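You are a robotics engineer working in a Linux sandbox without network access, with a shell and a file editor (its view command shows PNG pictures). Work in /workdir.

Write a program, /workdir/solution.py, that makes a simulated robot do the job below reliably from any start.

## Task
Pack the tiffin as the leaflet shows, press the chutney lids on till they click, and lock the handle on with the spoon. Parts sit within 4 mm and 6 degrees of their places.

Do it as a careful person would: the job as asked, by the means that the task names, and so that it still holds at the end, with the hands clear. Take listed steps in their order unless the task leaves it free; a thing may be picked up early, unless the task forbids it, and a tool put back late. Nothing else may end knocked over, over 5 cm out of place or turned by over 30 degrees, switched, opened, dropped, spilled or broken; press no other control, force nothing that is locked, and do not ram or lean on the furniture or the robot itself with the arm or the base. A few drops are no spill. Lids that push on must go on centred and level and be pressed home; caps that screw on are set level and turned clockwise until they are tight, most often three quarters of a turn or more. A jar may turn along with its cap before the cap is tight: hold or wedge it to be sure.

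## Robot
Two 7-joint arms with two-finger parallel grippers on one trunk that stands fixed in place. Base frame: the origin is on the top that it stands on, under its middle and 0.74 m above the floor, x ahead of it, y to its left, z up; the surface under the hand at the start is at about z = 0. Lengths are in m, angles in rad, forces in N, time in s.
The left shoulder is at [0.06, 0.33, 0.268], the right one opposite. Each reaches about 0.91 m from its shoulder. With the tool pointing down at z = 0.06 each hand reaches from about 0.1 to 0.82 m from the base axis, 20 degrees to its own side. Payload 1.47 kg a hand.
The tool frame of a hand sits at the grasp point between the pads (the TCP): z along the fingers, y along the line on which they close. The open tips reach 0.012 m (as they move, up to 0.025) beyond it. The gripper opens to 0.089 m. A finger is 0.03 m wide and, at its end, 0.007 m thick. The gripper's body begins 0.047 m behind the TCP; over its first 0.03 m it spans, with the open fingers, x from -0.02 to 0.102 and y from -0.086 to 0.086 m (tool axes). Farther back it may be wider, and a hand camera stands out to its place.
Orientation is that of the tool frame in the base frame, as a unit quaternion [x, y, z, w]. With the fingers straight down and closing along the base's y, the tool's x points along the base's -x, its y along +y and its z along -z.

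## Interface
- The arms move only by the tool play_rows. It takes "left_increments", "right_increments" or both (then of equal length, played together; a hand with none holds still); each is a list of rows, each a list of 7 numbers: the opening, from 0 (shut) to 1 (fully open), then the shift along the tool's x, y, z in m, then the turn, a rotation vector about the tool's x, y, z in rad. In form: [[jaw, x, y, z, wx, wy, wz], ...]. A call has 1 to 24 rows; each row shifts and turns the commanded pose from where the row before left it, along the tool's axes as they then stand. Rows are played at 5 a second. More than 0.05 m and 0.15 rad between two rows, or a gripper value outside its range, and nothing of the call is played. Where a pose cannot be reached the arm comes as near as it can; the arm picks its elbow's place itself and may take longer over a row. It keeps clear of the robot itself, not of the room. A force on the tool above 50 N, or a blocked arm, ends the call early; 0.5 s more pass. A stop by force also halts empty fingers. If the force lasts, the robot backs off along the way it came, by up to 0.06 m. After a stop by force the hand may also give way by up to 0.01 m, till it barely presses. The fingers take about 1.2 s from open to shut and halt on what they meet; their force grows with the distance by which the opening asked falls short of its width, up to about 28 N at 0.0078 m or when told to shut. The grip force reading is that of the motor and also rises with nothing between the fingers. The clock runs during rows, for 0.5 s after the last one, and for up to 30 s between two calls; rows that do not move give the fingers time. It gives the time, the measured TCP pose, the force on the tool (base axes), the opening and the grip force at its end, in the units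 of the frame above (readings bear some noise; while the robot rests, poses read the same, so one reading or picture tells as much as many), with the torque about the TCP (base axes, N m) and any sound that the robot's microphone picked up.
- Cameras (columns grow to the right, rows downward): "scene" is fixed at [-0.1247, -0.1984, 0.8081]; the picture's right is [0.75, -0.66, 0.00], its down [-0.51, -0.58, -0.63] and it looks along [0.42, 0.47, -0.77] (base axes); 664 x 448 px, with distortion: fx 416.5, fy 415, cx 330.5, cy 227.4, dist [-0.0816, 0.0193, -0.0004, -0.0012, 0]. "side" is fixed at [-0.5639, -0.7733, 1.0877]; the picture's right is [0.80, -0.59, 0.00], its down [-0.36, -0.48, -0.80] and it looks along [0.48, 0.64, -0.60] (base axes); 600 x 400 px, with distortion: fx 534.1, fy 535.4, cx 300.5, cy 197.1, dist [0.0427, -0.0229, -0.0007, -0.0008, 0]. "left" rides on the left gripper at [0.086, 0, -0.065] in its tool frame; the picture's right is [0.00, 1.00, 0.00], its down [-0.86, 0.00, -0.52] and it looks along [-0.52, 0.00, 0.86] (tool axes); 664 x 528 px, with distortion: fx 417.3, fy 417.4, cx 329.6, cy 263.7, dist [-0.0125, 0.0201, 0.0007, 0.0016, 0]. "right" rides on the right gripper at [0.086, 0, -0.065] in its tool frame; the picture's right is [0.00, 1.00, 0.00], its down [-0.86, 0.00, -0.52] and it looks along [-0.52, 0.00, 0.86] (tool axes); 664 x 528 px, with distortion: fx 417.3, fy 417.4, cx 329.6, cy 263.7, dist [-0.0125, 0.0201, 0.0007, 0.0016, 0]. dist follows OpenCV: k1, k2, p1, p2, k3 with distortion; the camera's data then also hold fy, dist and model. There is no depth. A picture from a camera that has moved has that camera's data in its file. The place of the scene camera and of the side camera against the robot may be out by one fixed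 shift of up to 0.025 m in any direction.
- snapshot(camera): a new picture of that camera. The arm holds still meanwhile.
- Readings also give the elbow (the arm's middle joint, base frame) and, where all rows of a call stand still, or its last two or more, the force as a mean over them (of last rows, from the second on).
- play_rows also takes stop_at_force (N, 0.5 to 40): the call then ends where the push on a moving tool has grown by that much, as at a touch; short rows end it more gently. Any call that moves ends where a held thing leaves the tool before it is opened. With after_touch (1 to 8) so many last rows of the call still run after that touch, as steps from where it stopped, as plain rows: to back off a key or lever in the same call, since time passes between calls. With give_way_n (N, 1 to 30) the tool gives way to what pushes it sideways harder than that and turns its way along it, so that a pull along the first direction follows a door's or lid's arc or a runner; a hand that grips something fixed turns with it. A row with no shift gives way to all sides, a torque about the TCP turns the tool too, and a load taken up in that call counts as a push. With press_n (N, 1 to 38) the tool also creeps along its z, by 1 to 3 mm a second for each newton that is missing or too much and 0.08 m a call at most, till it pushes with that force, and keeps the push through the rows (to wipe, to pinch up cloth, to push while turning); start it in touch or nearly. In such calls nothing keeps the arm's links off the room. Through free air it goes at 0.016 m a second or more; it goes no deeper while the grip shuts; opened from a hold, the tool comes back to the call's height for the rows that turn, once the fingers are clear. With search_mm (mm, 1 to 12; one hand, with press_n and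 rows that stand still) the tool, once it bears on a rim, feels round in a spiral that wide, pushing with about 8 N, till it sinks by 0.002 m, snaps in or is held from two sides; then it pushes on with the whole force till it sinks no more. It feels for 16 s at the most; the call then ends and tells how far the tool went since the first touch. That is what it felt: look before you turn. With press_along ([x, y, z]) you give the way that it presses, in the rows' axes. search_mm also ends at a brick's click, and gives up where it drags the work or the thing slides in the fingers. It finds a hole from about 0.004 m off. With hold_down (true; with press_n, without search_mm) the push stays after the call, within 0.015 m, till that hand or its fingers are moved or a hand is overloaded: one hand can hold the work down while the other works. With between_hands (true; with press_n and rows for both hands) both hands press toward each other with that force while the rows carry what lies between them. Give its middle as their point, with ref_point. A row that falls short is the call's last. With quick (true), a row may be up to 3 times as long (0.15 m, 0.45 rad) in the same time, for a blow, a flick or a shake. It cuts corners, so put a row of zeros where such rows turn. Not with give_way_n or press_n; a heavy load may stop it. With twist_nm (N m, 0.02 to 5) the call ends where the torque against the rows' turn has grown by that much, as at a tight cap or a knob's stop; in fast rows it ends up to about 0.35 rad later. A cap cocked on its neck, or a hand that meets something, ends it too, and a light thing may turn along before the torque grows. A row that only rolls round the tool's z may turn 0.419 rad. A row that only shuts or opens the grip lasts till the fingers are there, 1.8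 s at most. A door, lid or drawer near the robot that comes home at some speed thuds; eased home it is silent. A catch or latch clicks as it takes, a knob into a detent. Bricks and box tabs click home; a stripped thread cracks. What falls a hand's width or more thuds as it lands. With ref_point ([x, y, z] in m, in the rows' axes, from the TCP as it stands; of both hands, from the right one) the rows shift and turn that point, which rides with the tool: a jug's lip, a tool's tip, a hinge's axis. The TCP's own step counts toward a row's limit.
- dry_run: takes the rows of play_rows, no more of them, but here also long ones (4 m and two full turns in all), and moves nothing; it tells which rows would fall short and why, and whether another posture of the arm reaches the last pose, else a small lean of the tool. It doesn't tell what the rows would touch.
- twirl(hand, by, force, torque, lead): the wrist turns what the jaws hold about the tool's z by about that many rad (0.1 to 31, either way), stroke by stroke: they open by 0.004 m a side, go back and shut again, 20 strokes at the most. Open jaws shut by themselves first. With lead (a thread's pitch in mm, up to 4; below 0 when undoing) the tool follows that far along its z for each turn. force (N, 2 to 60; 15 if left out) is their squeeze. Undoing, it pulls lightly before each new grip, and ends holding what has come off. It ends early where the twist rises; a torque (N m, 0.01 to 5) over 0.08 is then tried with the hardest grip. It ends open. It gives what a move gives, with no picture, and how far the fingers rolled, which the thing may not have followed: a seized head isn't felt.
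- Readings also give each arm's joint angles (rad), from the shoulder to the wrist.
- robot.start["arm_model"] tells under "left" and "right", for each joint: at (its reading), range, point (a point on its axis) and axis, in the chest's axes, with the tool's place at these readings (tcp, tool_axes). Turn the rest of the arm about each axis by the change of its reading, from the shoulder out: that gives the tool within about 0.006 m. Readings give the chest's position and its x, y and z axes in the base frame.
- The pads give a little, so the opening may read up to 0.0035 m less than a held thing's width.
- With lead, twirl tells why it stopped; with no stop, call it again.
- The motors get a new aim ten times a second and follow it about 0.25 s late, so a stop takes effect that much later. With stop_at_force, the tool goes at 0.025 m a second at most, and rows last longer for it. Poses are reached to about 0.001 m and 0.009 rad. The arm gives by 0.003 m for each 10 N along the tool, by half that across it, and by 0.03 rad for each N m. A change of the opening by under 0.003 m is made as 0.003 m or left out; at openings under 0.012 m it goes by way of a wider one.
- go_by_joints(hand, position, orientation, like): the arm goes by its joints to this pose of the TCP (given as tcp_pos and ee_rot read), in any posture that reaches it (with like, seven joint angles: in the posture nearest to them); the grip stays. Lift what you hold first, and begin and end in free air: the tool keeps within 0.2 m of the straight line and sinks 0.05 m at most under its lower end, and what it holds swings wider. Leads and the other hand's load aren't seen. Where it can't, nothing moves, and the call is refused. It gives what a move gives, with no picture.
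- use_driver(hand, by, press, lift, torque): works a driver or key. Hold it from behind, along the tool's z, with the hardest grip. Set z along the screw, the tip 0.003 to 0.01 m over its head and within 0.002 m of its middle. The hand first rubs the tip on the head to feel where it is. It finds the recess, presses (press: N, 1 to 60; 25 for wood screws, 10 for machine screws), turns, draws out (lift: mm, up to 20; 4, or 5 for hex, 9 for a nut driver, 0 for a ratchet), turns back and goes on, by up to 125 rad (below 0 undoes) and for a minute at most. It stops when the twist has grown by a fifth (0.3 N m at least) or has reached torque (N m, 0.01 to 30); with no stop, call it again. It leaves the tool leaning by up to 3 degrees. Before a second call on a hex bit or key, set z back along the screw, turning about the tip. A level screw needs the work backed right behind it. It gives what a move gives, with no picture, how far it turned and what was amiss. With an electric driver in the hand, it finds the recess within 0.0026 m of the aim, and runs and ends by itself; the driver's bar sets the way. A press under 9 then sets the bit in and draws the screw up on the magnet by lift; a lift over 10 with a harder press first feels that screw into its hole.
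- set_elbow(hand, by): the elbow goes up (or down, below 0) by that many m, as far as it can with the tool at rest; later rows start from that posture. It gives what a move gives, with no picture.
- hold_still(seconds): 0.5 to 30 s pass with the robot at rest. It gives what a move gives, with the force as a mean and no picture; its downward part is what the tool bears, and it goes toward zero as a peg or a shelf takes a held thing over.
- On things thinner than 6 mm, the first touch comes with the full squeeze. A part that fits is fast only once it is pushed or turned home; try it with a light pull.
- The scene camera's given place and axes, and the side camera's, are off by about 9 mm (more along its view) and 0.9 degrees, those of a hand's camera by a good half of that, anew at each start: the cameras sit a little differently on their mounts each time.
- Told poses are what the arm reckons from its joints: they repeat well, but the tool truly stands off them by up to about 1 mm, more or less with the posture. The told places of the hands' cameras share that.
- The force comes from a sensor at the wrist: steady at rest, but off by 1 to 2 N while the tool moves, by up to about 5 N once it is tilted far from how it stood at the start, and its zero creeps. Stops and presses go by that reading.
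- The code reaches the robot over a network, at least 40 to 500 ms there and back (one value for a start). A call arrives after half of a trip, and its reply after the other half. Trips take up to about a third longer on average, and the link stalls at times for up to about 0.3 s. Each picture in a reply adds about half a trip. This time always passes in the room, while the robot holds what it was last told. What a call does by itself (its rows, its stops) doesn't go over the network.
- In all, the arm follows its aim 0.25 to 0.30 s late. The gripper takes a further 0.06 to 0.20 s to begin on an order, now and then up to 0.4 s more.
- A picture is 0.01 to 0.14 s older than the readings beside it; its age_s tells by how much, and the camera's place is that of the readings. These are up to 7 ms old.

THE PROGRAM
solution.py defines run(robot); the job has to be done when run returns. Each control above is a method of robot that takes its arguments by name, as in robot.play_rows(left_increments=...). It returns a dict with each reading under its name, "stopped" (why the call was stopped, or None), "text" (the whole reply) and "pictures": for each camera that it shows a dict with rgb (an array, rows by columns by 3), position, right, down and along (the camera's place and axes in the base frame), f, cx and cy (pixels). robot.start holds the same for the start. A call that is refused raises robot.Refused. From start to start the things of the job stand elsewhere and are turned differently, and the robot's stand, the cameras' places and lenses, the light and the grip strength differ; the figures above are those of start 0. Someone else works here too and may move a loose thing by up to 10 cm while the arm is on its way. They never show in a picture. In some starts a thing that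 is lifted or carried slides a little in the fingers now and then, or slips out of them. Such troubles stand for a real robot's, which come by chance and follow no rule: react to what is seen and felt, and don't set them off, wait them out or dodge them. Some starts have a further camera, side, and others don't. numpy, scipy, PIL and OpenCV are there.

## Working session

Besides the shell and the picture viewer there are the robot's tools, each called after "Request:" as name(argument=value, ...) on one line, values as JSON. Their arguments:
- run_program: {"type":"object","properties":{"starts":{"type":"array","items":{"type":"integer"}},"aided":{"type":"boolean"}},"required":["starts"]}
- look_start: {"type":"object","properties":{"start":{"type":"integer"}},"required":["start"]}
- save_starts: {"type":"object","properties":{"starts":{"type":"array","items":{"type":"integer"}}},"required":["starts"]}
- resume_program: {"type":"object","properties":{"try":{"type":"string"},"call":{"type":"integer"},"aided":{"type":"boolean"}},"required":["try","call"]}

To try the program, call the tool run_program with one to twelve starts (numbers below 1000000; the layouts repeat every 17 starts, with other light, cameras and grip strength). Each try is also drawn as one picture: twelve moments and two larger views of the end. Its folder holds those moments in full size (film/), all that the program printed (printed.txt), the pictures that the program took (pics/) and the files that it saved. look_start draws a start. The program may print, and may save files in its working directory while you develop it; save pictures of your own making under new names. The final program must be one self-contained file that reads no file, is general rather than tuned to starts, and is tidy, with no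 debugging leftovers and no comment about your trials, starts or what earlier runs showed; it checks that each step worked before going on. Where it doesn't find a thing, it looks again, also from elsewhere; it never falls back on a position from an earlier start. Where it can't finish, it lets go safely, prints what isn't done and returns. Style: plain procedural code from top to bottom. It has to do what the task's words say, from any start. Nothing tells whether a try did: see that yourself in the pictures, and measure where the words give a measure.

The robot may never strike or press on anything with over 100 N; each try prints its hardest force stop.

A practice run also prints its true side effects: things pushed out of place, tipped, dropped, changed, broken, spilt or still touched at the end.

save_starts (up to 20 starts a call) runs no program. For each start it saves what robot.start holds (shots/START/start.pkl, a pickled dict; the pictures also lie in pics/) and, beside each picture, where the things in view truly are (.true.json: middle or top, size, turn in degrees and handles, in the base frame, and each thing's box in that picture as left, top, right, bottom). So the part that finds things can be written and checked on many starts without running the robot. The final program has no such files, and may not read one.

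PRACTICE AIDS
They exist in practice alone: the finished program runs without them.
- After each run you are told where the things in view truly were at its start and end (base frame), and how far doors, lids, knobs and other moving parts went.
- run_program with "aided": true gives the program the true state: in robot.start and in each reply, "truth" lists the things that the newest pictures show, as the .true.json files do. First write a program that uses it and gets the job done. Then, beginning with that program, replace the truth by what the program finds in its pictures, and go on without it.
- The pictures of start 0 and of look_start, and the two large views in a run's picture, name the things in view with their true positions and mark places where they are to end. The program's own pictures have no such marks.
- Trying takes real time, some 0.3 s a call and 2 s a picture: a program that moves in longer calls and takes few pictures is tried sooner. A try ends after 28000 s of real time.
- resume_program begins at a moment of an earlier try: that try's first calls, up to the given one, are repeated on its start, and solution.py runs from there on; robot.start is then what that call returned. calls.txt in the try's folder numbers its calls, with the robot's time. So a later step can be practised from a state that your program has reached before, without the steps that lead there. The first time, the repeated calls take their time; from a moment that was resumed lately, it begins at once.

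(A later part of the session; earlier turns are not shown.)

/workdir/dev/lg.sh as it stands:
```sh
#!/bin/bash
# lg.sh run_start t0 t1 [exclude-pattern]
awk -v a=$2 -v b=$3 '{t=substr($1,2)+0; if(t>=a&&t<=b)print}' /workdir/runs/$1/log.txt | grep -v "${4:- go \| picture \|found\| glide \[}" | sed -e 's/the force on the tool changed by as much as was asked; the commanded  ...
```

```bash
cd /workdir; cat src/m0_head.py src/m7_parts.py src/m4_shapes.py
```

```text
"""Packs the cheela tiffin as its leaflet shows and locks the handle on with the spoon.

Poses are 4 x 4 matrices in the base frame. A part's frame sits in the middle of its
underside. The carrier's x axis runs through its two uprights, toward the spoon's bowl.
"""
import itertools

import cv2
import numpy as np
from numpy.linalg import inv as inverse
from scipy import ndimage
from scipy.optimize import least_squares
from scipy.spatial.transform import Rotation

HANDS = ("left", "right")
OTHER = {"left": "right", "right": "left"}
FULL_OPEN = 0.0888
MM = 0.001
DEG = np.pi / 180
STILL = [[0.0] * 6] * 3
state = {}


# ---------------------------------------------------------------- poses

def rot_y(angle):
    c, s = np.cos(angle), np.sin(angle)
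    return np.array([[c, 0, s], [0, 1, 0], [-s, 0, c]])


def rot_z(angle):
    c, s = np.cos(angle), np.sin(angle)
    return np.array([[c, -s, 0], [s, c, 0], [0, 0, 1]])


def frame(position, axes):
    result = np.eye(4)
    result[:3, :3], result[:3, 3] = axes, position
    return result


def at(x=0.0, y=0.0, z=0.0, yaw=0.0):
    return frame((x, y, z), rot_z(yaw))


def twist(six):
    """The pose given by a shift and a rotation vector."""
    return frame(six[:3], Rotation.from_rotvec(six[3:]).as_matrix())


def untwist(pose):
    return np.r_[pose[:3, 3], Rotation.from_matrix(pose[:3, :3]).as_rotvec()]


def moved(pose, points):
    return np.asarray(points) @ pose[:3, :3].T + pose[:3, 3]


def raised(pose, height):
    return at(z=height) @ pose


def yaw_of(pose):
    return np.arctan2(pose[1, 0], pose[0, 0])


def tilt_of(pose):
    return np.arccos(np.clip(pose[2, 2], -1, 1))


def apart(first, second):
    """Level distance between two poses."""
    return np.linalg.norm(first[:2, 3] - second[:2, 3])


def tool_down(x=0.0, y=0.0, z=0.0, heading=0.0, pitch=0.0):
    """A tool pose with the fingers down. The camera looks along heading; pitch swings the fingers that way."""
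    return frame((x, y, z), rot_z(heading) @ rot_y(np.pi - pitch))


# ---------------------------------------------------------------- the parts and their places

# In the leaflet's order: name, kind, tint, the part that it goes onto, and its place on that in mm.
LEAFLET = (
    ("carrier", "carrier", "steel", "carrier", (0, 0, 0)),
    ("lower tin", "two-part tin", "steel", "carrier", (0, 0, 4)),
    ("first roll", "roll", "yellow", "lower tin", (0, 19, 6)),
    ("second roll", "roll", "yellow", "lower tin", (0, -19, 6)),
    ("middle tin", "two-part tin", "steel", "carrier", (0, 0, 48)),
    ("red pot", "pot", "red", "middle tin", (0, 28.5, 6)),
    ("green pot", "pot", "green", "middle tin", (0, -28.5, 6)),
    ("red lid", "lid", "red", "red pot", (0, 0, 21)),
    ("green lid", "lid", "green", "green pot", (0, 0, 21)),
    ("upper tin", "four-part tin", "steel", "carrier", (0, 0, 92)),
    ("first laddu", "laddu", "orange", "upper tin", (22, 22, 6)),
    ("second laddu", "laddu", "orange", "upper tin", (-22, -22, 6)),
    ("third laddu", "laddu", "orange", "upper tin", (-22, 22, 6)),
    ("fourth laddu", "laddu", "orange", "upper tin", (22, -22, 6)),
    ("cover", "cover", "steel", "carrier", (0, 0, 136)),
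    ("handle", "handle", "steel", "carrier", (0, 0, 154)),
    ("spoon", "spoon", "steel", "carrier", (15.7, 0, 157.6)),
)
RESTS_AT = {"roll": 4 * MM, "laddu": 4 * MM, "spoon": 16 * MM}
FOOD = ("roll", "laddu")
VESSELS = ("two-part tin", "four-part tin", "cover")
THREADED = VESSELS + ("handle",)
UPRIGHT_TOP = 179 * MM
TOLERANCE = 4 * MM


def posts_of(kind, pose):
    """Upright cylinders (x, y, radius, top) that cover a part."""
    plan = SHAPES[kind]["plan"]
    if kind == "carrier":
        plan = np.vstack([plan, list(itertools.product((0.063, -0.063), (0.005, -0.005), [0.005], [UPRIGHT_TOP]))])
    return np.insert(moved(pose, plan[:, [0, 1, 3]]), 2, plan[:, 2], axis=1)


def known_parts(ignore=()):
    return [part for name, part in state["parts"].items() if name not in ignore and part["pose"] is not None]


def posts_of_things(ignore):
    return np.vstack([np.zeros((0, 4))] + [posts_of(part["kind"], part["pose"]) for part in known_parts(ignore)])


def claim_room():
    """Widens the strip of table in which the arms may go low, so that it takes in all the parts."""
    posts = posts_of_things(())
    state["room"]["clutter"] = min(state["room"]["clutter"], (posts[:, 1] - posts[:, 2]).min() - 0.13)


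def part_balls(name, pose):
    """Small balls that cover the underside and the upper edges of a part."""
    points = np.vstack([ring(max(radius * share - 4 * MM, MM), z)[::4 if radius * share > 0.05 else 12] + (x, y, 0)
                        for x, y, radius, top in state["parts"][name]["form"]["plan"]
                        for share, z in [(1, 4 * MM)] + [(0.5, 4 * MM)] * int(radius > 0.03) + [(1, top)] * int(top > 0.04)])
    return np.c_[moved(pose, points), np.full(len(points), 5 * MM)]


def gap_to_part(part, points):
    """How near some points come to a part. Room above it counts threefold."""
    x, y, z = moved(inverse(part["pose"]), points).T
    kind, plan, radius = part["kind"], part["form"]["plan"], np.hypot(x, y)
    above = 3 * (z - part["form"]["top"])
    if kind in VESSELS:
        gaps = [(abs(radius - 58.5 * MM) - 1.5 * MM, above), (abs(abs(x) - 64 * MM) - 4 * MM, abs(y) - 12 * MM, above)]
        dividers = {"two-part tin": [y], "four-part tin": [x, y], "cover": []}[kind]
        gaps += [(abs(across) - MM, radius - 57 * MM, 3 * (z - 24.5 * MM)) for across in dividers]
    elif kind == "laddu":
        gaps = [(np.hypot(radius, np.maximum(z - 14.5 * MM, 0)) - 16.3 * MM,)]
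    elif kind == "roll":
        gaps = [(np.hypot(y, np.maximum(z - 8.5 * MM, 0)) - 14 * MM, abs(x) - 42 * MM)]
    else:
        gaps = [(np.hypot(x - post[0], y - post[1]) - post[2], 3 * (z - post[3])) for post in plan]
    if kind == "carrier":
        gaps.append((abs(abs(x) - 63 * MM) - 1.5 * MM, abs(y) - 9 * MM, z - UPRIGHT_TOP))
    return min(np.max(sides, axis=0).min() for sides in gaps)


def overlaps(kind, pose, others):
    """Whether a part in this pose would share its room with one of the others."""
    mine = posts_of(kind, pose)
    for other in others:
        posts = posts_of(other["kind"], other["pose"])
        reach = mine[:, None, 2] + posts[:, 2] - np.linalg.norm(mine[:, None, :2] - posts[:, :2], axis=2)
        if reach.max() > 12 * MM and abs(pose - other["pose"])[2, 3] < (0.03 if other["tint"] == "steel" else 0.012):
            return True
    return False


def find_parts(pictures):
    """Gives each missing part the best sighting that is left for it, the plainest first; True once none is missing."""
    parts, room = state["parts"].values(), state["room"]
    looks = [(part["kind"], part["tint"]) for part in parts]
    box = (0.03, room["front"], room["left"] - 1.1, room["left"])
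    sightings = [(score, pose, look) for look in dict.fromkeys(looks)
                 for score, pose in detect(*look, pictures, box, RESTS_AT.get(look[0], 0), looks.count(look) + 3)]
    for score, pose, look in sorted(sightings, key=lambda sighting: -sighting[0]):
        wanting = [part for part in parts if part["pose"] is None and (part["kind"], part["tint"]) == look]
        if wanting and score > 0.42 and not overlaps(look[0], pose, known_parts()):
            wanting[0]["pose"] = pose
            note("found", wanting[0]["name"], round(score, 2), pose[:3, 3], round(yaw_of(pose) / DEG, 1), level=2)  #DBG
    return len(known_parts()) == len(parts)


def seat_of(part):
    return state["parts"][part["host"]]["pose"] @ part["place"]


def goal_of(part, share=0.5):
    """Where a part is to lie: on its seat, making up for a share of its tin's offset in the carrier."""
    host = state["parts"][part["host"]]
    return at(*(seat_of(host) - host["pose"])[:2, 3] * share * (host["kind"] in VESSELS)) @ seat_of(part)


def landing_of(part):
    """Where a part is let go: at its goal, but a roll further out, which leaves room for a finger by the divider."""
    return seat_of(part) @ at(y=np.sign(part["place"][1, 3]) * 3.2 * MM) if part["kind"] == "roll" else goal_of(part)


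def offset_of(part, share=0.5):
    """The level way from a packed part to its goal; for a lid, that of its pot."""
    part = state["parts"][part["host"]] if part["kind"] == "lid" else part
    return (goal_of(part, share) - part["pose"])[:2, 3]


def error_of(part):
    """How far a packed part lies off its place, be that reckoned from its tin or from the carrier."""
    return max(np.linalg.norm(offset_of(part, share)) for share in (0, 1))


def top_vessel():
    """The tin or cover that was last put into the carrier, or else the carrier."""
    return [part for part in state["parts"].values() if part["packed"] and part["kind"] in VESSELS + ("carrier",)][-1]


def open_parts():
    """The packed parts that no tin covers yet."""
    names = list(state["parts"])
    return [state["parts"][name] for name in names[names.index(top_vessel()["name"]) + 1:] if state["parts"][name]["packed"]]


def relocate(part, pose):
    """Notes a part's new pose; what is packed onto it goes along."""
    change, part["pose"] = pose @ inverse(part["pose"]), pose
    for other in state["parts"].values():
        if other["packed"] and other["host"] == part["name"] and other is not part:
            relocate(other, change @ other["pose"])


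# ---------------------------------------------------------------- the shapes of the parts (drawn in mm)

def ring(radius, z, other_radius=None, x=0.0):
    angles = np.linspace(0, 2 * np.pi, 73)
    return np.c_[x + radius * np.cos(angles), (other_radius or radius) * np.sin(angles), np.full(73, float(z))]


def oblong(x_from, x_to, y_from, y_to, z):
    return np.array([(x_from, y_from, z), (x_to, y_from, z), (x_to, y_to, z), (x_from, y_to, z), (x_from, y_from, z)])


def mirrored(line, signs=((1, 1), (-1, 1), (1, -1), (-1, -1))):
    return [np.array(line, float) * (x, y, 1) for x, y in signs]


def dotted(lines, gap):
    """Points along some lines, each with its line's direction: rows of x, y, z, dx, dy, dz."""
    rows = [np.zeros((0, 6))]
    for line in lines:
        line = np.array(line, float)
        steps = np.diff(line, axis=0)
        lengths = np.linalg.norm(steps, axis=1) + 1e-9
        ends = np.cumsum(lengths)
        count = max(1, round(ends[-1] / gap))
        along = (np.arange(count) + 0.5) * ends[-1] / count
        index = np.searchsorted(ends, along)
        ways = steps[index] / lengths[index, None]
        rows.append(np.c_[line[index + 1] - ways * (ends[index] - along)[:, None], ways])
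    return np.vstack(rows)


def shape(level, plan, patch, edges=(), details=(), bodies=(), period=0.0):
    """A kind of part.

    level: the height of its plainest outline; plan: upright cylinders (x, y, radius, top) that cover it;
    patch: lines along which it shows its colour; edges and details: its sharp upper edges;
    bodies: convex pieces that show as outlines; period: the turn after which it looks the same.
    """
    return {"level": level * MM, "top": plan[0][3] * MM, "plan": np.array(plan) * MM, "period": period,
            "patch": dotted([np.array(line) * MM for line in patch], 4 * MM)[:, :3],
            "edges": dotted([np.array(line) * MM for line in edges], 4 * MM),
            "details": dotted([np.array(line) * MM for line in details], 1.5 * MM),
            "bodies": [np.array(body) * MM for body in bodies]}


def tin_shape(height, dividers):
    ears = [line for y in (10.2, 12.2) for line in mirrored([(61, y, height - 3), (67.5, y, height - 3)])]
    return shape(height - 1, [(0, 0, 60, height), (57, 0, 15, height), (-57, 0, 15, height)], [ring(35, height)],
                 edges=[ring(57.4, height - 1), ring(60.2, height - 1)] + dividers, details=ears, period=np.pi)


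DIVIDER = mirrored([(-52, 1, 24.5), (52, 1, 24.5)], ((1, 1), (1, -1)))
CROSS_DIVIDER = mirrored([(1, 4, 24.5), (1, 52, 24.5)])
CROSS_EDGES = dotted([line * MM for line in CROSS_DIVIDER], 3 * MM)
UPRIGHTS = mirrored([(x, y, z) for x in (61.5, 64.5)
                     for y, z in ((-9, 3), (-9, 170), (-4, 179), (4, 179), (9, 170), (9, 3))], ((1, 1), (-1, 1)))
SHAPES = {
    "carrier": shape(4, [(0, 0, 66, 4)], [ring(40, 4)], edges=[ring(65, 3.5)[3:34], ring(65, 3.5)[39:70]],
                     details=mirrored(oblong(61.5, 64.5, -4, 4, 179), ((1, 1), (-1, 1))), bodies=UPRIGHTS, period=np.pi),
    "two-part tin": tin_shape(50, DIVIDER),
    "four-part tin": tin_shape(50, DIVIDER + CROSS_DIVIDER),
    "cover": tin_shape(18, []),
    "handle": shape(2.5, [(0, y, 16, 50) for y in (-28, -9, 9, 28)] + [(x, 0, 20, 3) for x in (-60, -30, 30, 60)],
                    mirrored([(35, 8, 2.5), (55, 8, 2.5)]),
                    edges=mirrored([(14, 16, 2.5), (71, 16, 2.5)]) + mirrored([(76, 0, 2.5), (76, 12, 2.5)])
                    + mirrored([(11, 19, 2.5), (11, 37, 2.5)]),
                    details=mirrored(oblong(60, 66, -10.3, 10.3, 2.5), ((1, 1), (-1, 1))), period=np.pi),
    "spoon": shape(2.5, [(x, 0, 8, 7) for x in range(-88, 50, 16)] + [(64, 0, 15, 7), (80, 0, 15, 7)],
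                   [[(-80, 0, 2.5), (85, 0, 2.5)]],
                   edges=mirrored([(-88, 4.5, 2.5), (48, 4.5, 2.5)], ((1, 1), (1, -1))),
                   details=[ring(22, 6.5, 14, 72), [(-88.5, 4.5, 2.5), (-94, 2, 2.5), (-94, -2, 2.5), (-88.5, -4.5, 2.5)]],
                   period=2 * np.pi),
    "roll": shape(11, [(x, 0, 14, 22) for x in range(-30, 31, 10)], [oblong(-32, 32, -6, 6, 15)],
                  bodies=[np.vstack([ring(11, x, 14, 11)[:, ::-1] for x in (-42, 42)])], period=np.pi),
    "laddu": shape(14.5, [(0, 0, 17, 30)], [ring(9, 14.5)],
                   bodies=[np.vstack([ring(16.1 * np.cos(angle), 14.5 + 15 * np.sin(angle))[::2]
                                      for angle in np.linspace(-1.45, 1.45, 17)])]),
    "pot": shape(28, [(0, 0, 20, 28)], [ring(13, 28)], edges=[ring(20, 28)], details=[ring(18.4, 28)],
                 bodies=[np.vstack([ring(18.8, 0), ring(20, 28)])]),
    "lid": shape(9, [(0, 0, 23, 10)], [ring(15, 10)], edges=[ring(21.7, 10)],
                 bodies=[np.vstack([ring(22.7, 0), ring(22.8, 9), ring(21.7, 10)])]),
}
TINTS = {"steel": (0.345, 0.335, 0.045, 0.03), "yellow": (0.47, 0.363, 0.04, 0.022), "orange": (0.55, 0.33, 0.045, 0.03),
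         "red": (0.62, 0.21, 0.09, 0.05), "green": (0.29, 0.47, 0.07, 0.07)}
```

```bash
cd /workdir; cat src/m2_move.py src/m5_fit.py; cat dev/x_drop.py
```

```text
# ---------------------------------------------------------------- moving

def call(name, **arguments):
    reply = getattr(state["robot"], name)(**arguments)
    state["now"].update(reply)
    state["heard"] += [line for line in reply["text"].splitlines() if line.startswith("heard")]
    if "left the tool" in (reply["stopped"] or ""):
        state["slipped at"] = tool_now(state["at work"])
    odd_lines(name, reply)  #DBG
    return reply


def joints_now(hand):
    return np.array(state["now"][hand + "_joint angles"], float)


def tool_now(hand):
    now = state["now"]
    return frame(now[hand + "_tcp_pos"], Rotation.from_quat(now[hand + "_ee_rot"]).as_matrix())


def opening_now(hand):
    return float(state["now"][hand + "_grip_width"])


def force_now(hand):
    return np.array(state["now"][hand + "_ft_force"], float)


def shortfall(hand):
    """By how much the tool stands off its aim."""
    return (state["aim"][hand] - tool_now(hand))[:3, 3]


def play(hand, rows, openings=None, **more):
    """Plays rows and keeps count of the commanded pose; False if the call was stopped."""
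    openings = openings or [state["jaw"][hand]] * len(rows)
    increments = [[opening / FULL_OPEN, *row] for opening, row in zip(openings, rows)]
    stopped = call("play_rows", **{hand + "_increments": increments}, **more)["stopped"]
    for row in rows:
        state["aim"][hand] = state["aim"][hand] @ twist(row)
    if stopped:
        state["aim"][hand] = tool_now(hand)
    return not stopped


def set_jaw(hand, opening, beyond=0.0):
    """Sets the opening. Fingers that shut a little beyond it and ease back come to rest more quietly on soft food."""
    if state["jaw"][hand] != opening:
        state["jaw"][hand] = opening
        if not play(hand, STILL, [opening - beyond, opening, opening]):
            call("hold_still", seconds=2)
            play(hand, STILL)


def urge(hand, way, count=1, **more):
    """Moves the aim a short way in so many rows, whatever the tool bears against; False if that is stopped."""
    return play(hand, [[*state["aim"][hand][:3, :3].T @ way / count, 0.0, 0.0, 0.0]] * count, **more)


def glide(hand, goal, step=5 * MM, stop=8.0):
    """Moves the tool straight to a pose in rows of about that step; False if a push of stop newtons ends it early."""
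    free = force_now(hand)
    for _ in range(12):
        start = state["aim"][hand]
        whole = untwist(inverse(start) @ goal)
        count = int(max(np.linalg.norm(whole[:3]) / step, np.linalg.norm(whole[3:]) / 0.04 + 1))
        poses = [start @ twist(whole * share) for share in np.linspace(0, 1, count + 1)[:25]]
        if not play(hand, [untwist(inverse(a) @ b).tolist() for a, b in zip(poses, poses[1:])], stop_at_force=stop):
            note("glide stop", ((tool_now(hand) - goal)[:3, 3] * 1000).round(1), force_now(hand))  #DBG
            if "row's line" in state["now"]["stopped"]:
                gone = moved(inverse(start), tool_now(hand)[:3, 3])
                state["aim"][hand] = start @ twist(whole * (gone @ whole[:3]) / (whole[:3] @ whole[:3]))
            return False
        lag = (tool_now(hand) - poses[-1])[:3, 3]
        if np.linalg.norm(lag) > 1.9 * MM and np.linalg.norm(force_now(hand) - free) < 1.5:
            note("REBASE", (lag * 1000).round(1))  #DBG
            state["aim"][hand] = at(*lag) @ poses[-1]
        elif count <= 24:
            note("glide", (goal[:3, 3] * 1000).round(1), (untwist(inverse(goal) @ tool_now(hand)) * 1000).round(1), force_now(hand), opening_now(hand), level=2)  #DBG
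            return True
    return False


def go_to_posture(hand, joints):
    tool = joint_frames(hand, joints)[7]
    try:
        reply = call("go_by_joints", hand=hand, position=tool[:3, 3].tolist(), like=joints.tolist(),
                     orientation=Rotation.from_matrix(tool[:3, :3]).as_quat().tolist())
    except state["robot"].Refused as refusal:
        note("refused", hand, joints, refusal)  #DBG
        state["refused"].append((hand, joints))
        return False
    note("go", hand, joints.round(2), np.abs(joints_now(hand) - joints).max().round(3), reply["stopped"], level=0 if reply["stopped"] else 2)  #DBG
    state["aim"][hand] = tool_now(hand) if reply["stopped"] else tool
    return not reply["stopped"]


def travel(hand, goal, load=None, laden=None):
    """Takes the arm through free air to a posture. load names a held part; laden are balls that cover it and the hand."""
    tool_balls, around = laden if load else hand_balls(opening_now(hand)), surroundings(hand, (load,))
    for attempt in range(2):
        route = find_route(hand, joints_now(hand), goal, tool_balls, around, load not in (None, "spoon"), attempt > 0)
        note("route", hand, attempt, route and len(route), level=2 if route else 0)  #DBG
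        if route and all(go_to_posture(hand, joints) for joints in route):
            return True
    return False


# ---------------------------------------------------------------- finding parts in pictures

def likeness(rgb, tint):
    red, green, red_spread, green_spread = TINTS[tint]
    colour = shares(rgb)
    return np.exp(-0.5 * (((colour[..., 0] - red) / red_spread) ** 2 + ((colour[..., 1] - green) / green_spread) ** 2))


def edge_field(rgb, faint):
    """The way across the edge at each pixel as a doubled angle; its length nears 1 where the edge is plain."""
    across, down = (cv2.Scharr(rgb, cv2.CV_32F, *order, scale=1 / 32) for order in ((1, 0), (0, 1)))
    xx, yy, xy = (cv2.transform(a * b, np.ones((1, 3))) for a, b in ((across, across), (down, down), (across, down)))
    return np.dstack([xx - yy, 2 * xy]) / (xx + yy + faint ** 2)[..., None]


def by_colour(picture):
    """The picture with its changes of brightness played down, so that shade and bare steel show little edge."""
    rgb = np.float32(400 * shares(picture["rgb"]) + 0.3 * picture["rgb"])
    return dict(picture, rgb=rgb, field=edge_field(rgb, 8))


def doubled(normals):
    return np.c_[normals[:, 0] ** 2 - normals[:, 1] ** 2, 2 * normals[:, 0] * normals[:, 1]]


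def behind_wall(points, eye, pose, height):
    """Which points the round wall of a tin, or of the stack, hides from the eye."""
    start = moved(inverse(pose), points)
    way = moved(inverse(pose), eye) - start
    a, b = (way[:, :2] ** 2).sum(axis=1) + 1e-12, (way[:, :2] * start[:, :2]).sum(axis=1)
    root = b * b - a * ((start[:, :2] ** 2).sum(axis=1) - 0.0585 ** 2)
    crossings = (-b + np.sqrt(np.maximum(root, 0)) * np.array([[1], [-1]])) / a
    return (root > 0) & np.any((crossings > 0) & (start[:, 2] + crossings * way[:, 2] < height), axis=0)


def in_view(picture, points, walls=()):
    """Which points a picture shows, past its own walls and some more."""
    shown = sample(picture["seen"], project(picture, points)) > 0
    for wall in [*picture.get("walls", ()), *walls]:
        shown &= ~behind_wall(points, picture["pose"][:3, 3], *wall)
    return shown


def edges_in_view(form, pose, picture):
    """The edge points of a part that a picture shows, in the part's frame, and the way across each in the picture."""
    outlines = []
    for body in form["bodies"]:
        corners = cv2.convexHull(np.float32(project(picture, moved(pose, body))), returnPoints=False).ravel()
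        outlines.append(body[np.r_[corners, corners[0]]])
    edges = np.vstack([form["edges"], form["details"], dotted(outlines, 2 * MM if len(outlines) == 1 else 10 * MM)])
    points = moved(pose, edges[:, :3])
    pixels = project(picture, points)
    along = project(picture, moved(pose, edges[:, :3] + 0.2 * MM * edges[:, 3:])) - pixels
    shown = in_view(picture, points, [(pose, form["top"] - MM)] if form["plan"][0, 2] == 60 * MM else [])
    normals = along[:, ::-1] * (1, -1) / (np.linalg.norm(along, axis=1, keepdims=True) + 1e-9)
    return edges[shown], normals[shown]


def views_of(form, pose, pictures):
    views = [(picture, *edges_in_view(form, pose, picture)) for picture in pictures]
    return [(picture, edges[:, :3], normals) for picture, edges, normals in views if len(edges) >= 8]


def edge_scores(views, poses):
    """How well the edges agree with the pictures, from 0 to 1, for each of several nearby poses."""
    total = np.zeros(len(poses))
    for picture, points, normals in views:
        pixels = project(picture, points @ poses[:, :3, :3].transpose(0, 2, 1) + poses[:, None, :3, 3])
        total += (sample(picture["field"], pixels) * doubled(normals)).sum(axis=(1, 2))
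    return total / max(16, sum(len(points) for _, points, _ in views))


def edge_score(form, pose, pictures):
    return edge_scores(views_of(form, pose, pictures), pose[None])[0]


def tint_score(form, tint, pose, pictures):
    values, points = [np.zeros(1)], moved(pose, form["patch"])
    for picture in pictures:
        values.append(likeness(sample(picture["rgb"], project(picture, points)), tint)[in_view(picture, points)])
    return np.concatenate(values).mean()


def nearest_edges(picture, pixels, normals, reach):
    """How far along each normal the picture's edge lies, in pixels, and how plain it is."""
    steps = np.arange(-2 * reach - 1, 2 * reach + 1.1, 0.25)
    profile = sample(picture["rgb"], pixels[:, None] + steps[:, None] * normals[:, None])
    slope = np.linalg.norm(ndimage.gaussian_filter1d(profile, 2, axis=1, order=1, mode="nearest"), axis=2) * 4
    before, here, after = slope[:, :-2], slope[:, 1:-1], slope[:, 2:]
    merit = ((here >= before) & (here > after)) * here / (here + 12) * np.exp(-0.5 * (steps[1:-1] / reach) ** 2)
    best = (np.arange(len(pixels)), merit.argmax(axis=1))
    between = (after[best] - before[best]) / (2 * (2 * here[best] - before[best] - after[best]) + 1e-6)
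    return steps[1:-1][best[1]] + 0.25 * np.clip(between, -1, 1), (merit[best] > 0) * here[best] ** 2 / (here[best] ** 2 + 40)


def as_seen(form, pose, picture):
    """A part's shape made of the very edges that a picture shows along its own; a later picture then tells how it moved."""
    edges, normals = edges_in_view(form, pose, picture)
    pixels, lens, found = project(picture, moved(pose, edges[:, :3])), inverse(picture["pose"]) @ pose, []
    across = normals @ lens[:2, :3] * moved(lens, edges[:, :3])[:, 2:] / picture["lens"][0, 0]
    for start in range(-12, 13, 4):
        steps, plain = nearest_edges(picture, pixels + start * normals, normals, 1.5)
        found.append(np.c_[edges[:, :3] + (start + steps)[:, None] * across, edges[:, 3:]][(plain > 0.5) & (abs(steps) < 2)])
    return dict(form, edges=np.vstack(found), details=edges[:0], bodies=[])


def fit(form, pose, pictures, spread, pivot=None):
    """Moves a part's pose until its edges lie on those of the pictures.

    spread is how far it may be off: three shifts and three turns in the axes of pivot.
    """
    pivot, spread = pose if pivot is None else pivot, np.array(spread) + 1e-7
    rest = inverse(pivot) @ pose
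    views, chance, six = views_of(form, pose, pictures), np.random.default_rng(0), np.zeros(6)
    scatters = [chance.normal(size=(300, 6)) * width for width in (1, 0.7, 0.4, 0.25, 0.15, 0.08)]
    for steps in scatters + [np.outer(np.linspace(-2.5, 2.5, 100), np.eye(6)[5])]:
        tries = six + np.vstack([np.zeros(6), steps]) * spread
        poses = np.tile(np.eye(4), (len(tries), 1, 1))
        poses[:, :3, 3], poses[:, :3, :3] = tries[:, :3], Rotation.from_rotvec(tries[:, 3:]).as_matrix()
        six = tries[(edge_scores(views, pivot @ poses @ rest) - 0.003 * ((tries / spread) ** 2).sum(axis=1)).argmax()]
    for reach in (2.5, 2, 1.5, 1.5):
        poses = [pivot @ twist(six + change) @ rest for change in np.vstack([np.zeros(6), np.diag(spread) * 0.01])]
        rows = [np.zeros((0, 8))]
        for picture, points, normals in views_of(form, poses[0], pictures):
            pixels = np.array([project(picture, moved(nearby, points)) for nearby in poses])
            slopes = ((pixels[1:] - pixels[0]) * normals).sum(axis=2).T * 100
            rows.append(np.column_stack([slopes, *nearest_edges(picture, pixels[0], normals, reach)]))
        rows, step = np.vstack(rows), np.zeros(6)
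        for _ in range(5):
            weight = rows[:, 7] / (1 + ((rows[:, 6] - rows[:, :6] @ step) / (0.5 * reach)) ** 2)
            weighted = rows[:, :6].T * weight
            step = np.linalg.solve(weighted @ rows[:, :6] + np.eye(6), weighted @ rows[:, 6] - six / spread)
        six = six + step * spread
    return pivot @ twist(six) @ rest


def level_spread(form, shift, rise=0.0):
    return shift, shift, rise, 0, 0, shift / 0.06 if form["period"] else 0


def best_views(pictures, pose, count=5):
    """The pictures that see a place from nearest and steepest."""
    def cost(picture):
        way = picture["pose"][:3, 3] - pose[:3, 3]
        return way @ way / way[2]
    near = moved(pose, ring(0.03, 0.02)[::9])
    return sorted((picture for picture in pictures if sample(picture["seen"], project(picture, near)).mean() > 0.6),
                  key=cost)[:count]


def likely_places(form, tint, pictures, box, floor, count):
    """Rough poses at which the pictures, laid flat at the part's height, show its outline and its colour."""
    step = 1.5 * MM
    size = int((np.hypot(*form["plan"][:, :2].T) + form["plan"][:, 2]).max() / step) + 3
    grid = level_grid(np.add(box, np.array([-1, 1, -1, 1]) * size * step), floor + form["level"], step).astype(np.float32)
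    layers, weights = np.zeros(grid.shape, np.float32), np.full(grid.shape[:2], 0.05, np.float32)
    for picture in pictures:
        eye = picture["pose"][:3, 3]
        near = np.ix_(abs(grid[:, 0, 1] - eye[1]) < 0.4, abs(grid[0, :, 0] - eye[0]) < 0.4)
        if min(grid[near].shape) < 3:
            continue
        pixels = project(picture, grid[near])
        flat = cv2.GaussianBlur(sample(picture["rgb"], pixels), (0, 0), 0.6)
        weight = sample(picture["seen"], pixels) * ((eye[2] - grid[0, 0, 2]) / np.linalg.norm(grid[near] - eye, axis=2)) ** 4
        layers[near] += np.dstack([edge_field(flat, 8), likeness(flat, tint)]) * weight[..., None]
        weights[near] += weight
    layers = cv2.split(layers / weights[..., None])
    outlines = [body[np.r_[corners, corners[0]]] for body in form["bodies"]
                for corners in [cv2.convexHull(np.float32(body[:, :2]), returnPoints=False).ravel()]]
    edges = form["edges"][abs(form["edges"][:, 2] - form["level"]) < 2 * MM]
    edges = dotted(outlines, 2 * MM) if len(outlines) == 1 else np.vstack(
        [edges, form["details"][(abs(form["details"][:, 2] - form["level"]) < 5 * MM) & (len(form["plan"]) > 3)][::2]])
    best, best_yaw = np.zeros(weights.shape), np.zeros(weights.shape)
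    for yaw in np.arange(0, form["period"], 2 / size) if len(form["plan"]) > 3 else [0.0]:
        stencil = np.zeros((2 * size + 1, 2 * size + 1, 3), np.float32)
        cells = np.int32(np.round(moved(at(yaw=yaw), edges[:, :3]) / step)) + size
        np.add.at(stencil[..., :2], (cells[:, 1], cells[:, 0]), -doubled(moved(at(yaw=yaw), edges[:, 3:])) / len(cells))
        cells = np.int32(np.round(moved(at(yaw=yaw), form["patch"]) / step)) + size
        np.add.at(stencil[..., 2], (cells[:, 1], cells[:, 0]), 1 / len(cells))
        first, second, colour = (cv2.filter2D(layer, -1, mask, borderType=cv2.BORDER_CONSTANT)
                                 for layer, mask in zip(layers, cv2.split(stencil)))
        score = (first + second) * (colour + 0.1)
        best_yaw[score > best] = yaw
        best = np.maximum(best, score)
    peaks = np.argwhere((best == ndimage.maximum_filter(best, 15)) & (best > 0.04))
    peaks = sorted(map(tuple, peaks), key=lambda peak: -best[peak])[:count]
    return [at(*grid[peak][:2], floor, best_yaw[peak]) for peak in peaks]


def hulls_of(kind, pose):
    """Convex pieces that cover a part, as corner points."""
    return [moved(pose, np.vstack([ring(radius, 0), ring(radius, top)]) + (x, y, 0))
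            for x, y, radius, top in SHAPES[kind]["plan"]]


def fit_askew(kind, pose, pictures):
    """The score and the pose, near a level one, of a part that may have landed on top of something or lean on it."""
    form, fits = SHAPES[kind], [(0, pose)]
    middle, leans = at(z=form["top"] / 2), kind != "laddu"
    for tilt, way in itertools.product((6 * DEG, 18 * DEG), np.arange(0, 360, 60) * DEG) if leans else [(0, 0)]:
        pivot = raised(pose, form["plan"][0, 2] * tilt) @ middle
        start = pivot @ twist([0, 0, 0, tilt * np.cos(way), tilt * np.sin(way), 0]) @ inverse(middle)
        askew = fit(form, start, pictures, [3 * MM] * 3 + [4 * DEG * leans] * 3, pivot)
        if np.vstack(hulls_of(kind, askew))[:, 2].min() > pose[2, 3] - 4 * MM:
            fits.append((edge_score(form, askew, pictures), askew))
    return max(fits, key=lambda pair: pair[0])


def detect(kind, tint, pictures, box, floor, count, fallen=False):
    """Sightings (score, pose) of a kind of part that stands, or has fallen, on a level within a box, best first."""
    form, found = SHAPES[kind], []
    for pose in likely_places(form, tint, pictures, box, floor, count):
        if gap_between(np.array([(*pose[:3, 3], 0)]), TRUNK_BALLS) < 0:
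            continue
        near = best_views(pictures, pose)
        if form["period"] and len(form["plan"]) <= 3:
            pose = fit(form, pose, near, (2 * MM, 2 * MM, 0, 0, 0, 0))
            pose = max((pose @ at(yaw=yaw) for yaw in np.arange(0, np.pi, 1.5 * DEG)),
                       key=lambda turned: edge_score(form, turned, near[:3]))
        pose = fit(form, pose, near, level_spread(form, 1.5 * MM, 0.3 * MM))
        score = edge_score(form, pose, near)
        if fallen and len(near) > 1 and score < 0.7 and tint_score(form, tint, pose, near) > 0.3:
            askew_score, askew = fit_askew(kind, pose, near)
            score, pose = max((score, pose), (askew_score - 0.1, askew), key=lambda pair: pair[0])
        score *= min(1, 1.6 * tint_score(form, tint, pose, near))
        if kind.endswith("tin"):
            crossed = edge_score(dict(form, edges=CROSS_EDGES, details=CROSS_EDGES[:0]), pose, near) > 0.3
            score *= crossed == (kind == "four-part tin")
        found.append((score, pose))
    return sorted(found, key=lambda sighting: -sighting[0])

real_deliver=deliver;real_glide=glide;real_pack=pack
class Dropped(Exception):pass
def let_fall(plan,speed=0):
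    hand=plan['hand'];way=state['aim'][hand][:3,:3].T@(speed*state['dir'])
    o=plan['width']+(8 if plan['width']>.01 else 4)*MM
    call('play_rows',**{hand+'_increments':[[o/FULL_OPEN,*way,0,0,0]]*4})
    state['aim'][hand]=tool_now(hand);state['slipped at']=tool_now(hand);state['jaw'][hand]=o
    if tool_now(hand)[2,3]<.2:real_glide(hand,raised(state['aim'][hand],.03))
    set_jaw(hand,plan['tight'])
def deliver(part,plan):
    global glide
    done=state.setdefault('dropped',set())
    if part['name'] in done or plan['spot'] is not None:return real_deliver(part,plan)
    done.add(part['name']);rng=state.setdefault('rng',np.random.default_rng(int(part['pose'][0,3]*1e5)));hand=plan['hand']
    state["slipped at"], part["packed"], plan["held"] = None, False, plan["gripped"]
    d=(seat_of(part)-part['pose'])[:3,3]*(1,1,0);state['dir']=d/np.linalg.norm(d)
    glide(hand, raised(state["aim"][hand], 6 * MM));take_stock(part,plan)
    rise_to(hand, height_of(hand, plan["over_part"]))
    if rng.random()<0.55 or part['kind']=='spoon':
        R=plan['route'];u=rng.uniform(0.05,0.95)*(len(R)-1);i=int(u)
        for j in R[1:i+1]+[R[i]+(R[i+1]-R[i])*(u-i)]:go_to_posture(hand,j)
        how='on the way';let_fall(plan,0.012)
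    else:
        for j in plan['route'][1:]:travel(hand,j,part['name'],plan['laden'])
        top=(state["aim"][hand] - tool_over_seat(part, plan, 0))[2, 3]
        glide(hand,tool_over_seat(part,plan,top));take_aim(part,plan);glide(hand,tool_over_seat(part,plan,top))
        h=rng.uniform(0.5,1)*top;glide(hand,tool_over_seat(part,plan,h),1.5*MM,2.2);how=f'{h*1000:.0f} over seat';let_fall(plan)
    call('hold_still',seconds=2);state['truth']=call('snapshot',camera='scene').get('truth')
    P=at(*(state['slipped at']@plan['held'])[:2,3],0.05);o=truth_of(part,P)
    note('DROP',part['name'],how,P[:2,3].round(3),o and (o['centre'],o['tilt']),level=-1)
    return False
def pack(part):
    if part['name'] not in state['parts']:return True
    if real_pack(part):return True
    note('UNRECOVERED',part['name'],level=-1)
    if part['tint']=='steel':return False
    for n in [n for n,q in state['parts'].items() if q is part or q['host']==part['name']]:del state['parts'][n]
    return True
def settle():return True
```

```bash
cd /workdir; dev/lg.sh 059_start73 200 700 ' go \| picture \|found\| glide \[' | head -70
```

```text
[205.0] route right 0 1
[211.3] track carrier 0.7 moved [ 0.1 1.4 -0.1 0. 0. 11.4] true [ 0.2 -0.7 -0.7] y-0.8 t0/0 inspect
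[211.3] plan lower tin 1.7 right [ 0.9377 0.8509 0.506 1.2136 -0.406 1.1749 -0.3654] [ 1.0328 0.1635 0. 1.795 -0. 1.1831 -0.675 ] False
[214.5] route right 0 1
[217.1] route right 0 1
[218.6] route right 0 1
[220.4] route right 0 1
[221.7] route right 0 1
[225.9] track lower tin 0.86 moved [ 0.7 1.6 0. 0. 0. -3.3] true [-0.5 -0.8 -0.5] y0.0 t0/0 pick lower tin
[231.6] pick miss [-0.5 0.1 0.8]
[235.9] grip 0.0 0.0043 26.1 [ 0.2 -0.5 0.4]
[241.7] route right 0 1
[243.3] route right 0 1
[244.6] route right 0 1
[247.1] route right 0 1
[250.7] hold lower tin 0.77 0.77 slid [-0.1 0. -0. 0.7 -1.1 0.2] true [-0. -1.1 -0.4] y0.3 t0/0 0.0043
[250.7] track carrier 0.79 moved [ 0.4 0.2 -0. -0. 0. -14.8] true [-0.1 -0.9 -0.7] y-0.0 t0/0 hold lower tin
[255.7] said play_rows stopped in row 13 (right hand): FORCE
[255.7] glide stop [-0.6 0.8 53.2] [0.5 0. 0. ]
[262.0] ! DROP lower tin 114 over seat [0.27 0.111] ([0.27, 0.114, 0.191], 8)
[263.7] ! FAILED lower tin [ -3.7 -0.1 160.8] y1.2 t8/0
[263.7] route right 0 3
[275.8] SHOVED tiffin carrier [ 4. 1. -1.] play_rows
[275.8] said play_rows stopped in row 21 (right hand): FORCE
[275.8] glide stop [-0.6 0.6 21.4] [0.2 0. 0.1]
[277.6] SHOVED tiffin carrier [-2. -1. 0.] play_rows
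[280.0] SHOVED tiffin carrier [7. 3. 0.] play_rows
[280.0] route right 0 3
[282.4] SHOVED tiffin carrier [-2. -1. 0.] go_by_joints
[287.7] route right 0 1
[294.1] track lower tin 0.02 moved [-0.5 -1.2 0. 0. -0. -6.2] true [-184.2 -32.6 -2.2] y2.5 t4/0 inspect
[294.1] track carrier 0.0 moved [-0.1 -0.9 0.3 0. -0. 6.8] true [-199.6 -26.4 -26. ] y-77.2 t90/0 inspect
[294.1] route right 0 1
[297.1] route right 0 1
[301.7] route right 0 1
[309.6] route right 0 1
[314.1] search carrier 0 0.43 [0.4635 0.2807 0.0014] 0 [ 66.5 240.6 -25.9] y-79.1 t90/0
[314.1] route right 0 2
[321.9] route left 0 1
[325.9] route left 0 3
[332.2] route left 0 2
[342.0] route left 0 1
[346.2] route left 0 1
[350.3] route left 0 1
[354.6] route left 0 1
[361.0] route left 0 1
[365.8] route left 0 1
[374.4] route left 0 1
[378.7] route right 0 1
[383.3] route right 0 1
[387.0] route right 0 1
[391.6] route right 0 1
[395.4] route right 0 1
[403.8] route right 0 1
[407.9] route right 0 1
[411.5] route right 0 1
[417.0] route right 0 1
[421.8] search carrier 1 0.48 [ 0.4651 -0.4156 0.0001] 0 [615.8 448.5 -24.6] y-52.1 t90/0
[421.8] route right 0 2
[430.1] route left 0 1
[433.9] route left 0 2
[440.6] route left 0 1
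[448.2] route left 0 2
[455.2] route left 0 4
[463.3] route left 0 1
[467.4] route left 0 1
[474.0] route left 0 1
[477.5] route left 0 1
[482.5] route left 0 1
[485.1] route right 0 2
```

```bash
cd /workdir; for s in 74 75 76; do echo == $s; grep -a "DROP\|UNRECOVERED\|no way\|search " runs/059_start$s/log.txt | sed -e 's/  */ /g' | cut -c1-150 | head -48; done
```

```text
== 74
[231.4] ! DROP lower tin on the way [0.285 0.148] ([0.36, 0.184, 0.025], 0)
[259.9] ! search lower tin 0 0.9 [0.3599 0.1834 0.0001] 0 [ 0.6 -0.1 -0.1] y0.4 t0/0
[460.9] ! DROP first roll 105 over seat [0.326 0.021] ([0.329, 0.021, 0.021], 0)
[604.9] ! DROP second roll 136 over seat [0.282 0.023] ([0.281, 0.023, 0.021], 0)
[762.1] ! DROP middle tin 76 over seat [0.305 0.022] ([0.304, 0.022, 0.073], 0)
[814.1] ! DROP red pot on the way [ 0.397 -0.118] ([0.439, -0.151, 0.014], 180)
[844.0] ! search red pot 0 0.73 [ 0.4391 -0.1514 -0.001 ] 0 [-0.1 0.4 1. ] y0.0 t180/0
[975.8] ! DROP green pot on the way [0.215 0.013] ([0.242, 0.204, 0.02], 89)
[1002.3] search green pot 0 0.04 [0.2646 0.0234 0.0701] 0 [-22.6 180.6 -64.1] y0.0 t89/0
[1088.1] search green pot 1 0.31 [0.2439 0.2005 0.0001] 0 [-1.9 3.5 5.9] y0.0 t89/0
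[1201.3] search green pot 2 0.44 [ 0.243 0.2003 -0.0001] 0 [-1. 3.7 6.1] y0.0 t89/0
[1201.3] ! UNRECOVERED green pot
[1273.9] ! DROP red lid on the way [ 0.294 -0.041] ([0.604, -0.351, 0.005], 0)
[1302.8] ! search red lid 0 0.76 [ 0.2448 -0.0396 -0.0002] 0 None
[1704.7] ! search red lid 0 0.76 [ 0.2445 -0.0386 -0.0007] 0 None
[2117.1] ! search red lid 0 0.75 [ 0.2437 -0.0391 -0.0006] 0 None
[2534.4] ! search red lid 0 0.73 [ 0.2439 -0.0383 -0.0005] 0 None
[2945.2] ! search red lid 0 0.75 [ 0.2445 -0.0387 -0.0005] 0 None
[3354.0] ! search red lid 0 0.76 [ 0.2455 -0.0367 0. ] 0 None
[3751.7] ! search red lid 0 0.77 [ 0.2429 -0.0396 -0.0006] 0 None
[4140.1] ! UNRECOVERED red lid
[4193.6] ! DROP upper tin 98 over seat [0.306 0.022] ([0.306, 0.022, 0.21], 1)
[4253.0] search upper tin 0 0.0 [0.3064 0.0207 0.0013] 0 [ 244.1 -189. -1.3] y-6.0 t0/0
[4370.9] ! search upper tin 1 0.87 [0.45 0.2938 0.0006] 0 [ 0.2 0. -0.6] y0.1 t0/0
[4587.7] ! DROP first laddu 59 over seat [0.328 0. ] ([0.331, 0.002, 0.112], 35)
[4754.5] ! DROP second laddu on the way [ 0.328 -0.089] ([0.329, 0.001, 0.112], 35)
[4807.6] ! search second laddu 0 0.89 [ 0.3393 -0.2405 0.0042] 0 [ 0.7 0.5 -1.7] y0.0 t35/0
[5036.0] ! DROP third laddu 76 over seat [0.331 0.044] ([0.324, 0.044, 0.112], 35)
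[5083.2] ! no way third laddu
[5171.6] ! DROP fourth laddu on the way [0.291 0.029] ([0.284, 0.045, 0.112], 35)
[5210.2] ! no way fourth laddu
[5259.8] ! search cover 0 0.91 [0.4718 0.0907 0.0003] 0 [ 0.2 -0.2 -0.3] y0.3 t0/0
[5304.8] ! DROP cover on the way [0.354 0.032] ([0.425, 0.044, 0.009], 0)
[5338.6] ! search cover 0 0.9 [0.4253 0.0436 0.0002] 0 [ 0.4 0.2 -0.2] y0.1 t0/0
[5476.7] ! DROP handle on the way [ 0.391 -0.015] ([0.396, -0.031, 0.025], 0)
[5506.8] ! search handle 0 0.86 [ 0.3964 -0.0308 0.0007] 0 [-0.4 -0.1 -0.2] y0.3 t0/0
[5506.8] ! UNRECOVERED handle
== 75
[248.8] ! DROP lower tin 110 over seat [ 0.294 -0.005] ([0.296, -0.005, 0.029], 0)
[325.4] ! DROP first roll 95 over seat [ 0.317 -0.006] ([0.319, -0.005, 0.021], 0)
[465.9] ! DROP second roll on the way [ 0.251 -0.187] ([0.247, -0.191, 0.015], 180)
[520.7] ! search second roll 0 0.83 [ 0.2468 -0.1912 0.0048] 0 [ 0.2 0.2 -0.8] y0.2 t180/0
[683.0] ! DROP middle tin on the way [0.338 0.181] ([0.367, 0.113, 0.037], 14)
[711.9] search middle tin 0 0.13 [0.3366 0.0325 0.0554] 0 [-18.5 52. -51.4] y-27.1 t0/0
[803.9] search middle tin 1 0.41 [ 0.4692 -0.4828 -0.0002] 0 [238.6 448.7 4.2] y38.1 t0/0
[911.6] search middle tin 2 0.35 [ 0.285 -0.5071 0.005 ] 5 [ 125.5 -486.3 -1.4] y-78.5 t0/5
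[911.6] ! UNRECOVERED middle tin
== 76
[240.7] ! DROP lower tin 177 over seat [0.279 0.102] ([0.278, 0.102, 0.204], 1)
[291.5] ! search lower tin 0 0.8 [ 0.2143 0.2723 -0.0016] 0 [0.4 1.7 1.6] y-0.1 t0/0
[472.9] ! DROP first roll on the way [0.285 0.149] ([0.283, 0.13, 0.022], 31)
[678.7] ! DROP second roll 130 over seat [0.28 0.083] ([0.28, 0.084, 0.021], 0)
[833.6] ! DROP middle tin 135 over seat [0.279 0.105] ([0.279, 0.104, 0.076], 5)
[893.1] ! DROP red pot on the way [0.289 0.109] ([0.281, 0.135, 0.069], 177)
[999.8] ! DROP green pot 106 over seat [0.28 0.077] ([0.253, 0.09, 0.082], 140)
[1027.7] ! search green pot 0 0.55 [0.2538 0.0986 0.0672] 38 [-0.7 2.2 3. ] y0.0 t140/38
[1135.3] search green pot 1 0.32 [0.2502 0.0862 0.0594] 22 [-1.9 -3.7 8.7] y0.0 t140/22
[1251.2] search green pot 2 0.33 [0.2541 0.0893 0.0627] 0 [-1.1 0.7 5.3] y0.0 t140/0
[1251.2] ! UNRECOVERED green pot
[1336.3] ! DROP red lid 89 over seat [0.28 0.133] ([0.555, -0.243, 0.005], 0)
[1367.4] search red lid 0 0.36 [0.2832 0.1353 0.0718] 0 None
[1468.7] search red lid 1 0.36 [0.2825 0.1355 0.0723] 0 None
[1574.5] search red lid 2 0.44 [ 0.2759 0.1284 -0.0004] 0 None
[1574.5] ! UNRECOVERED red lid
[1647.7] ! DROP upper tin on the way [0.404 0.186] ([0.42, 0.135, 0.037], 14)
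[1681.0] search upper tin 0 0.0 [ 0.5859 0.1291 -0.0002] 0 [-66.8 152. 12.2] y-78.2 t14/0
[1783.7] search upper tin 1 0.0 [ 0.3009 -0.4125 0.0004] 0 [-104.4 -550.5 11.6] y-12.5 t14/0
[1899.7] search upper tin 2 0.0 [ 0.2856 -0.4116 -0.0002] 0 [ 185.3 -531.5 12.2] y19.0 t14/0
[1899.7] ! UNRECOVERED upper tin
```

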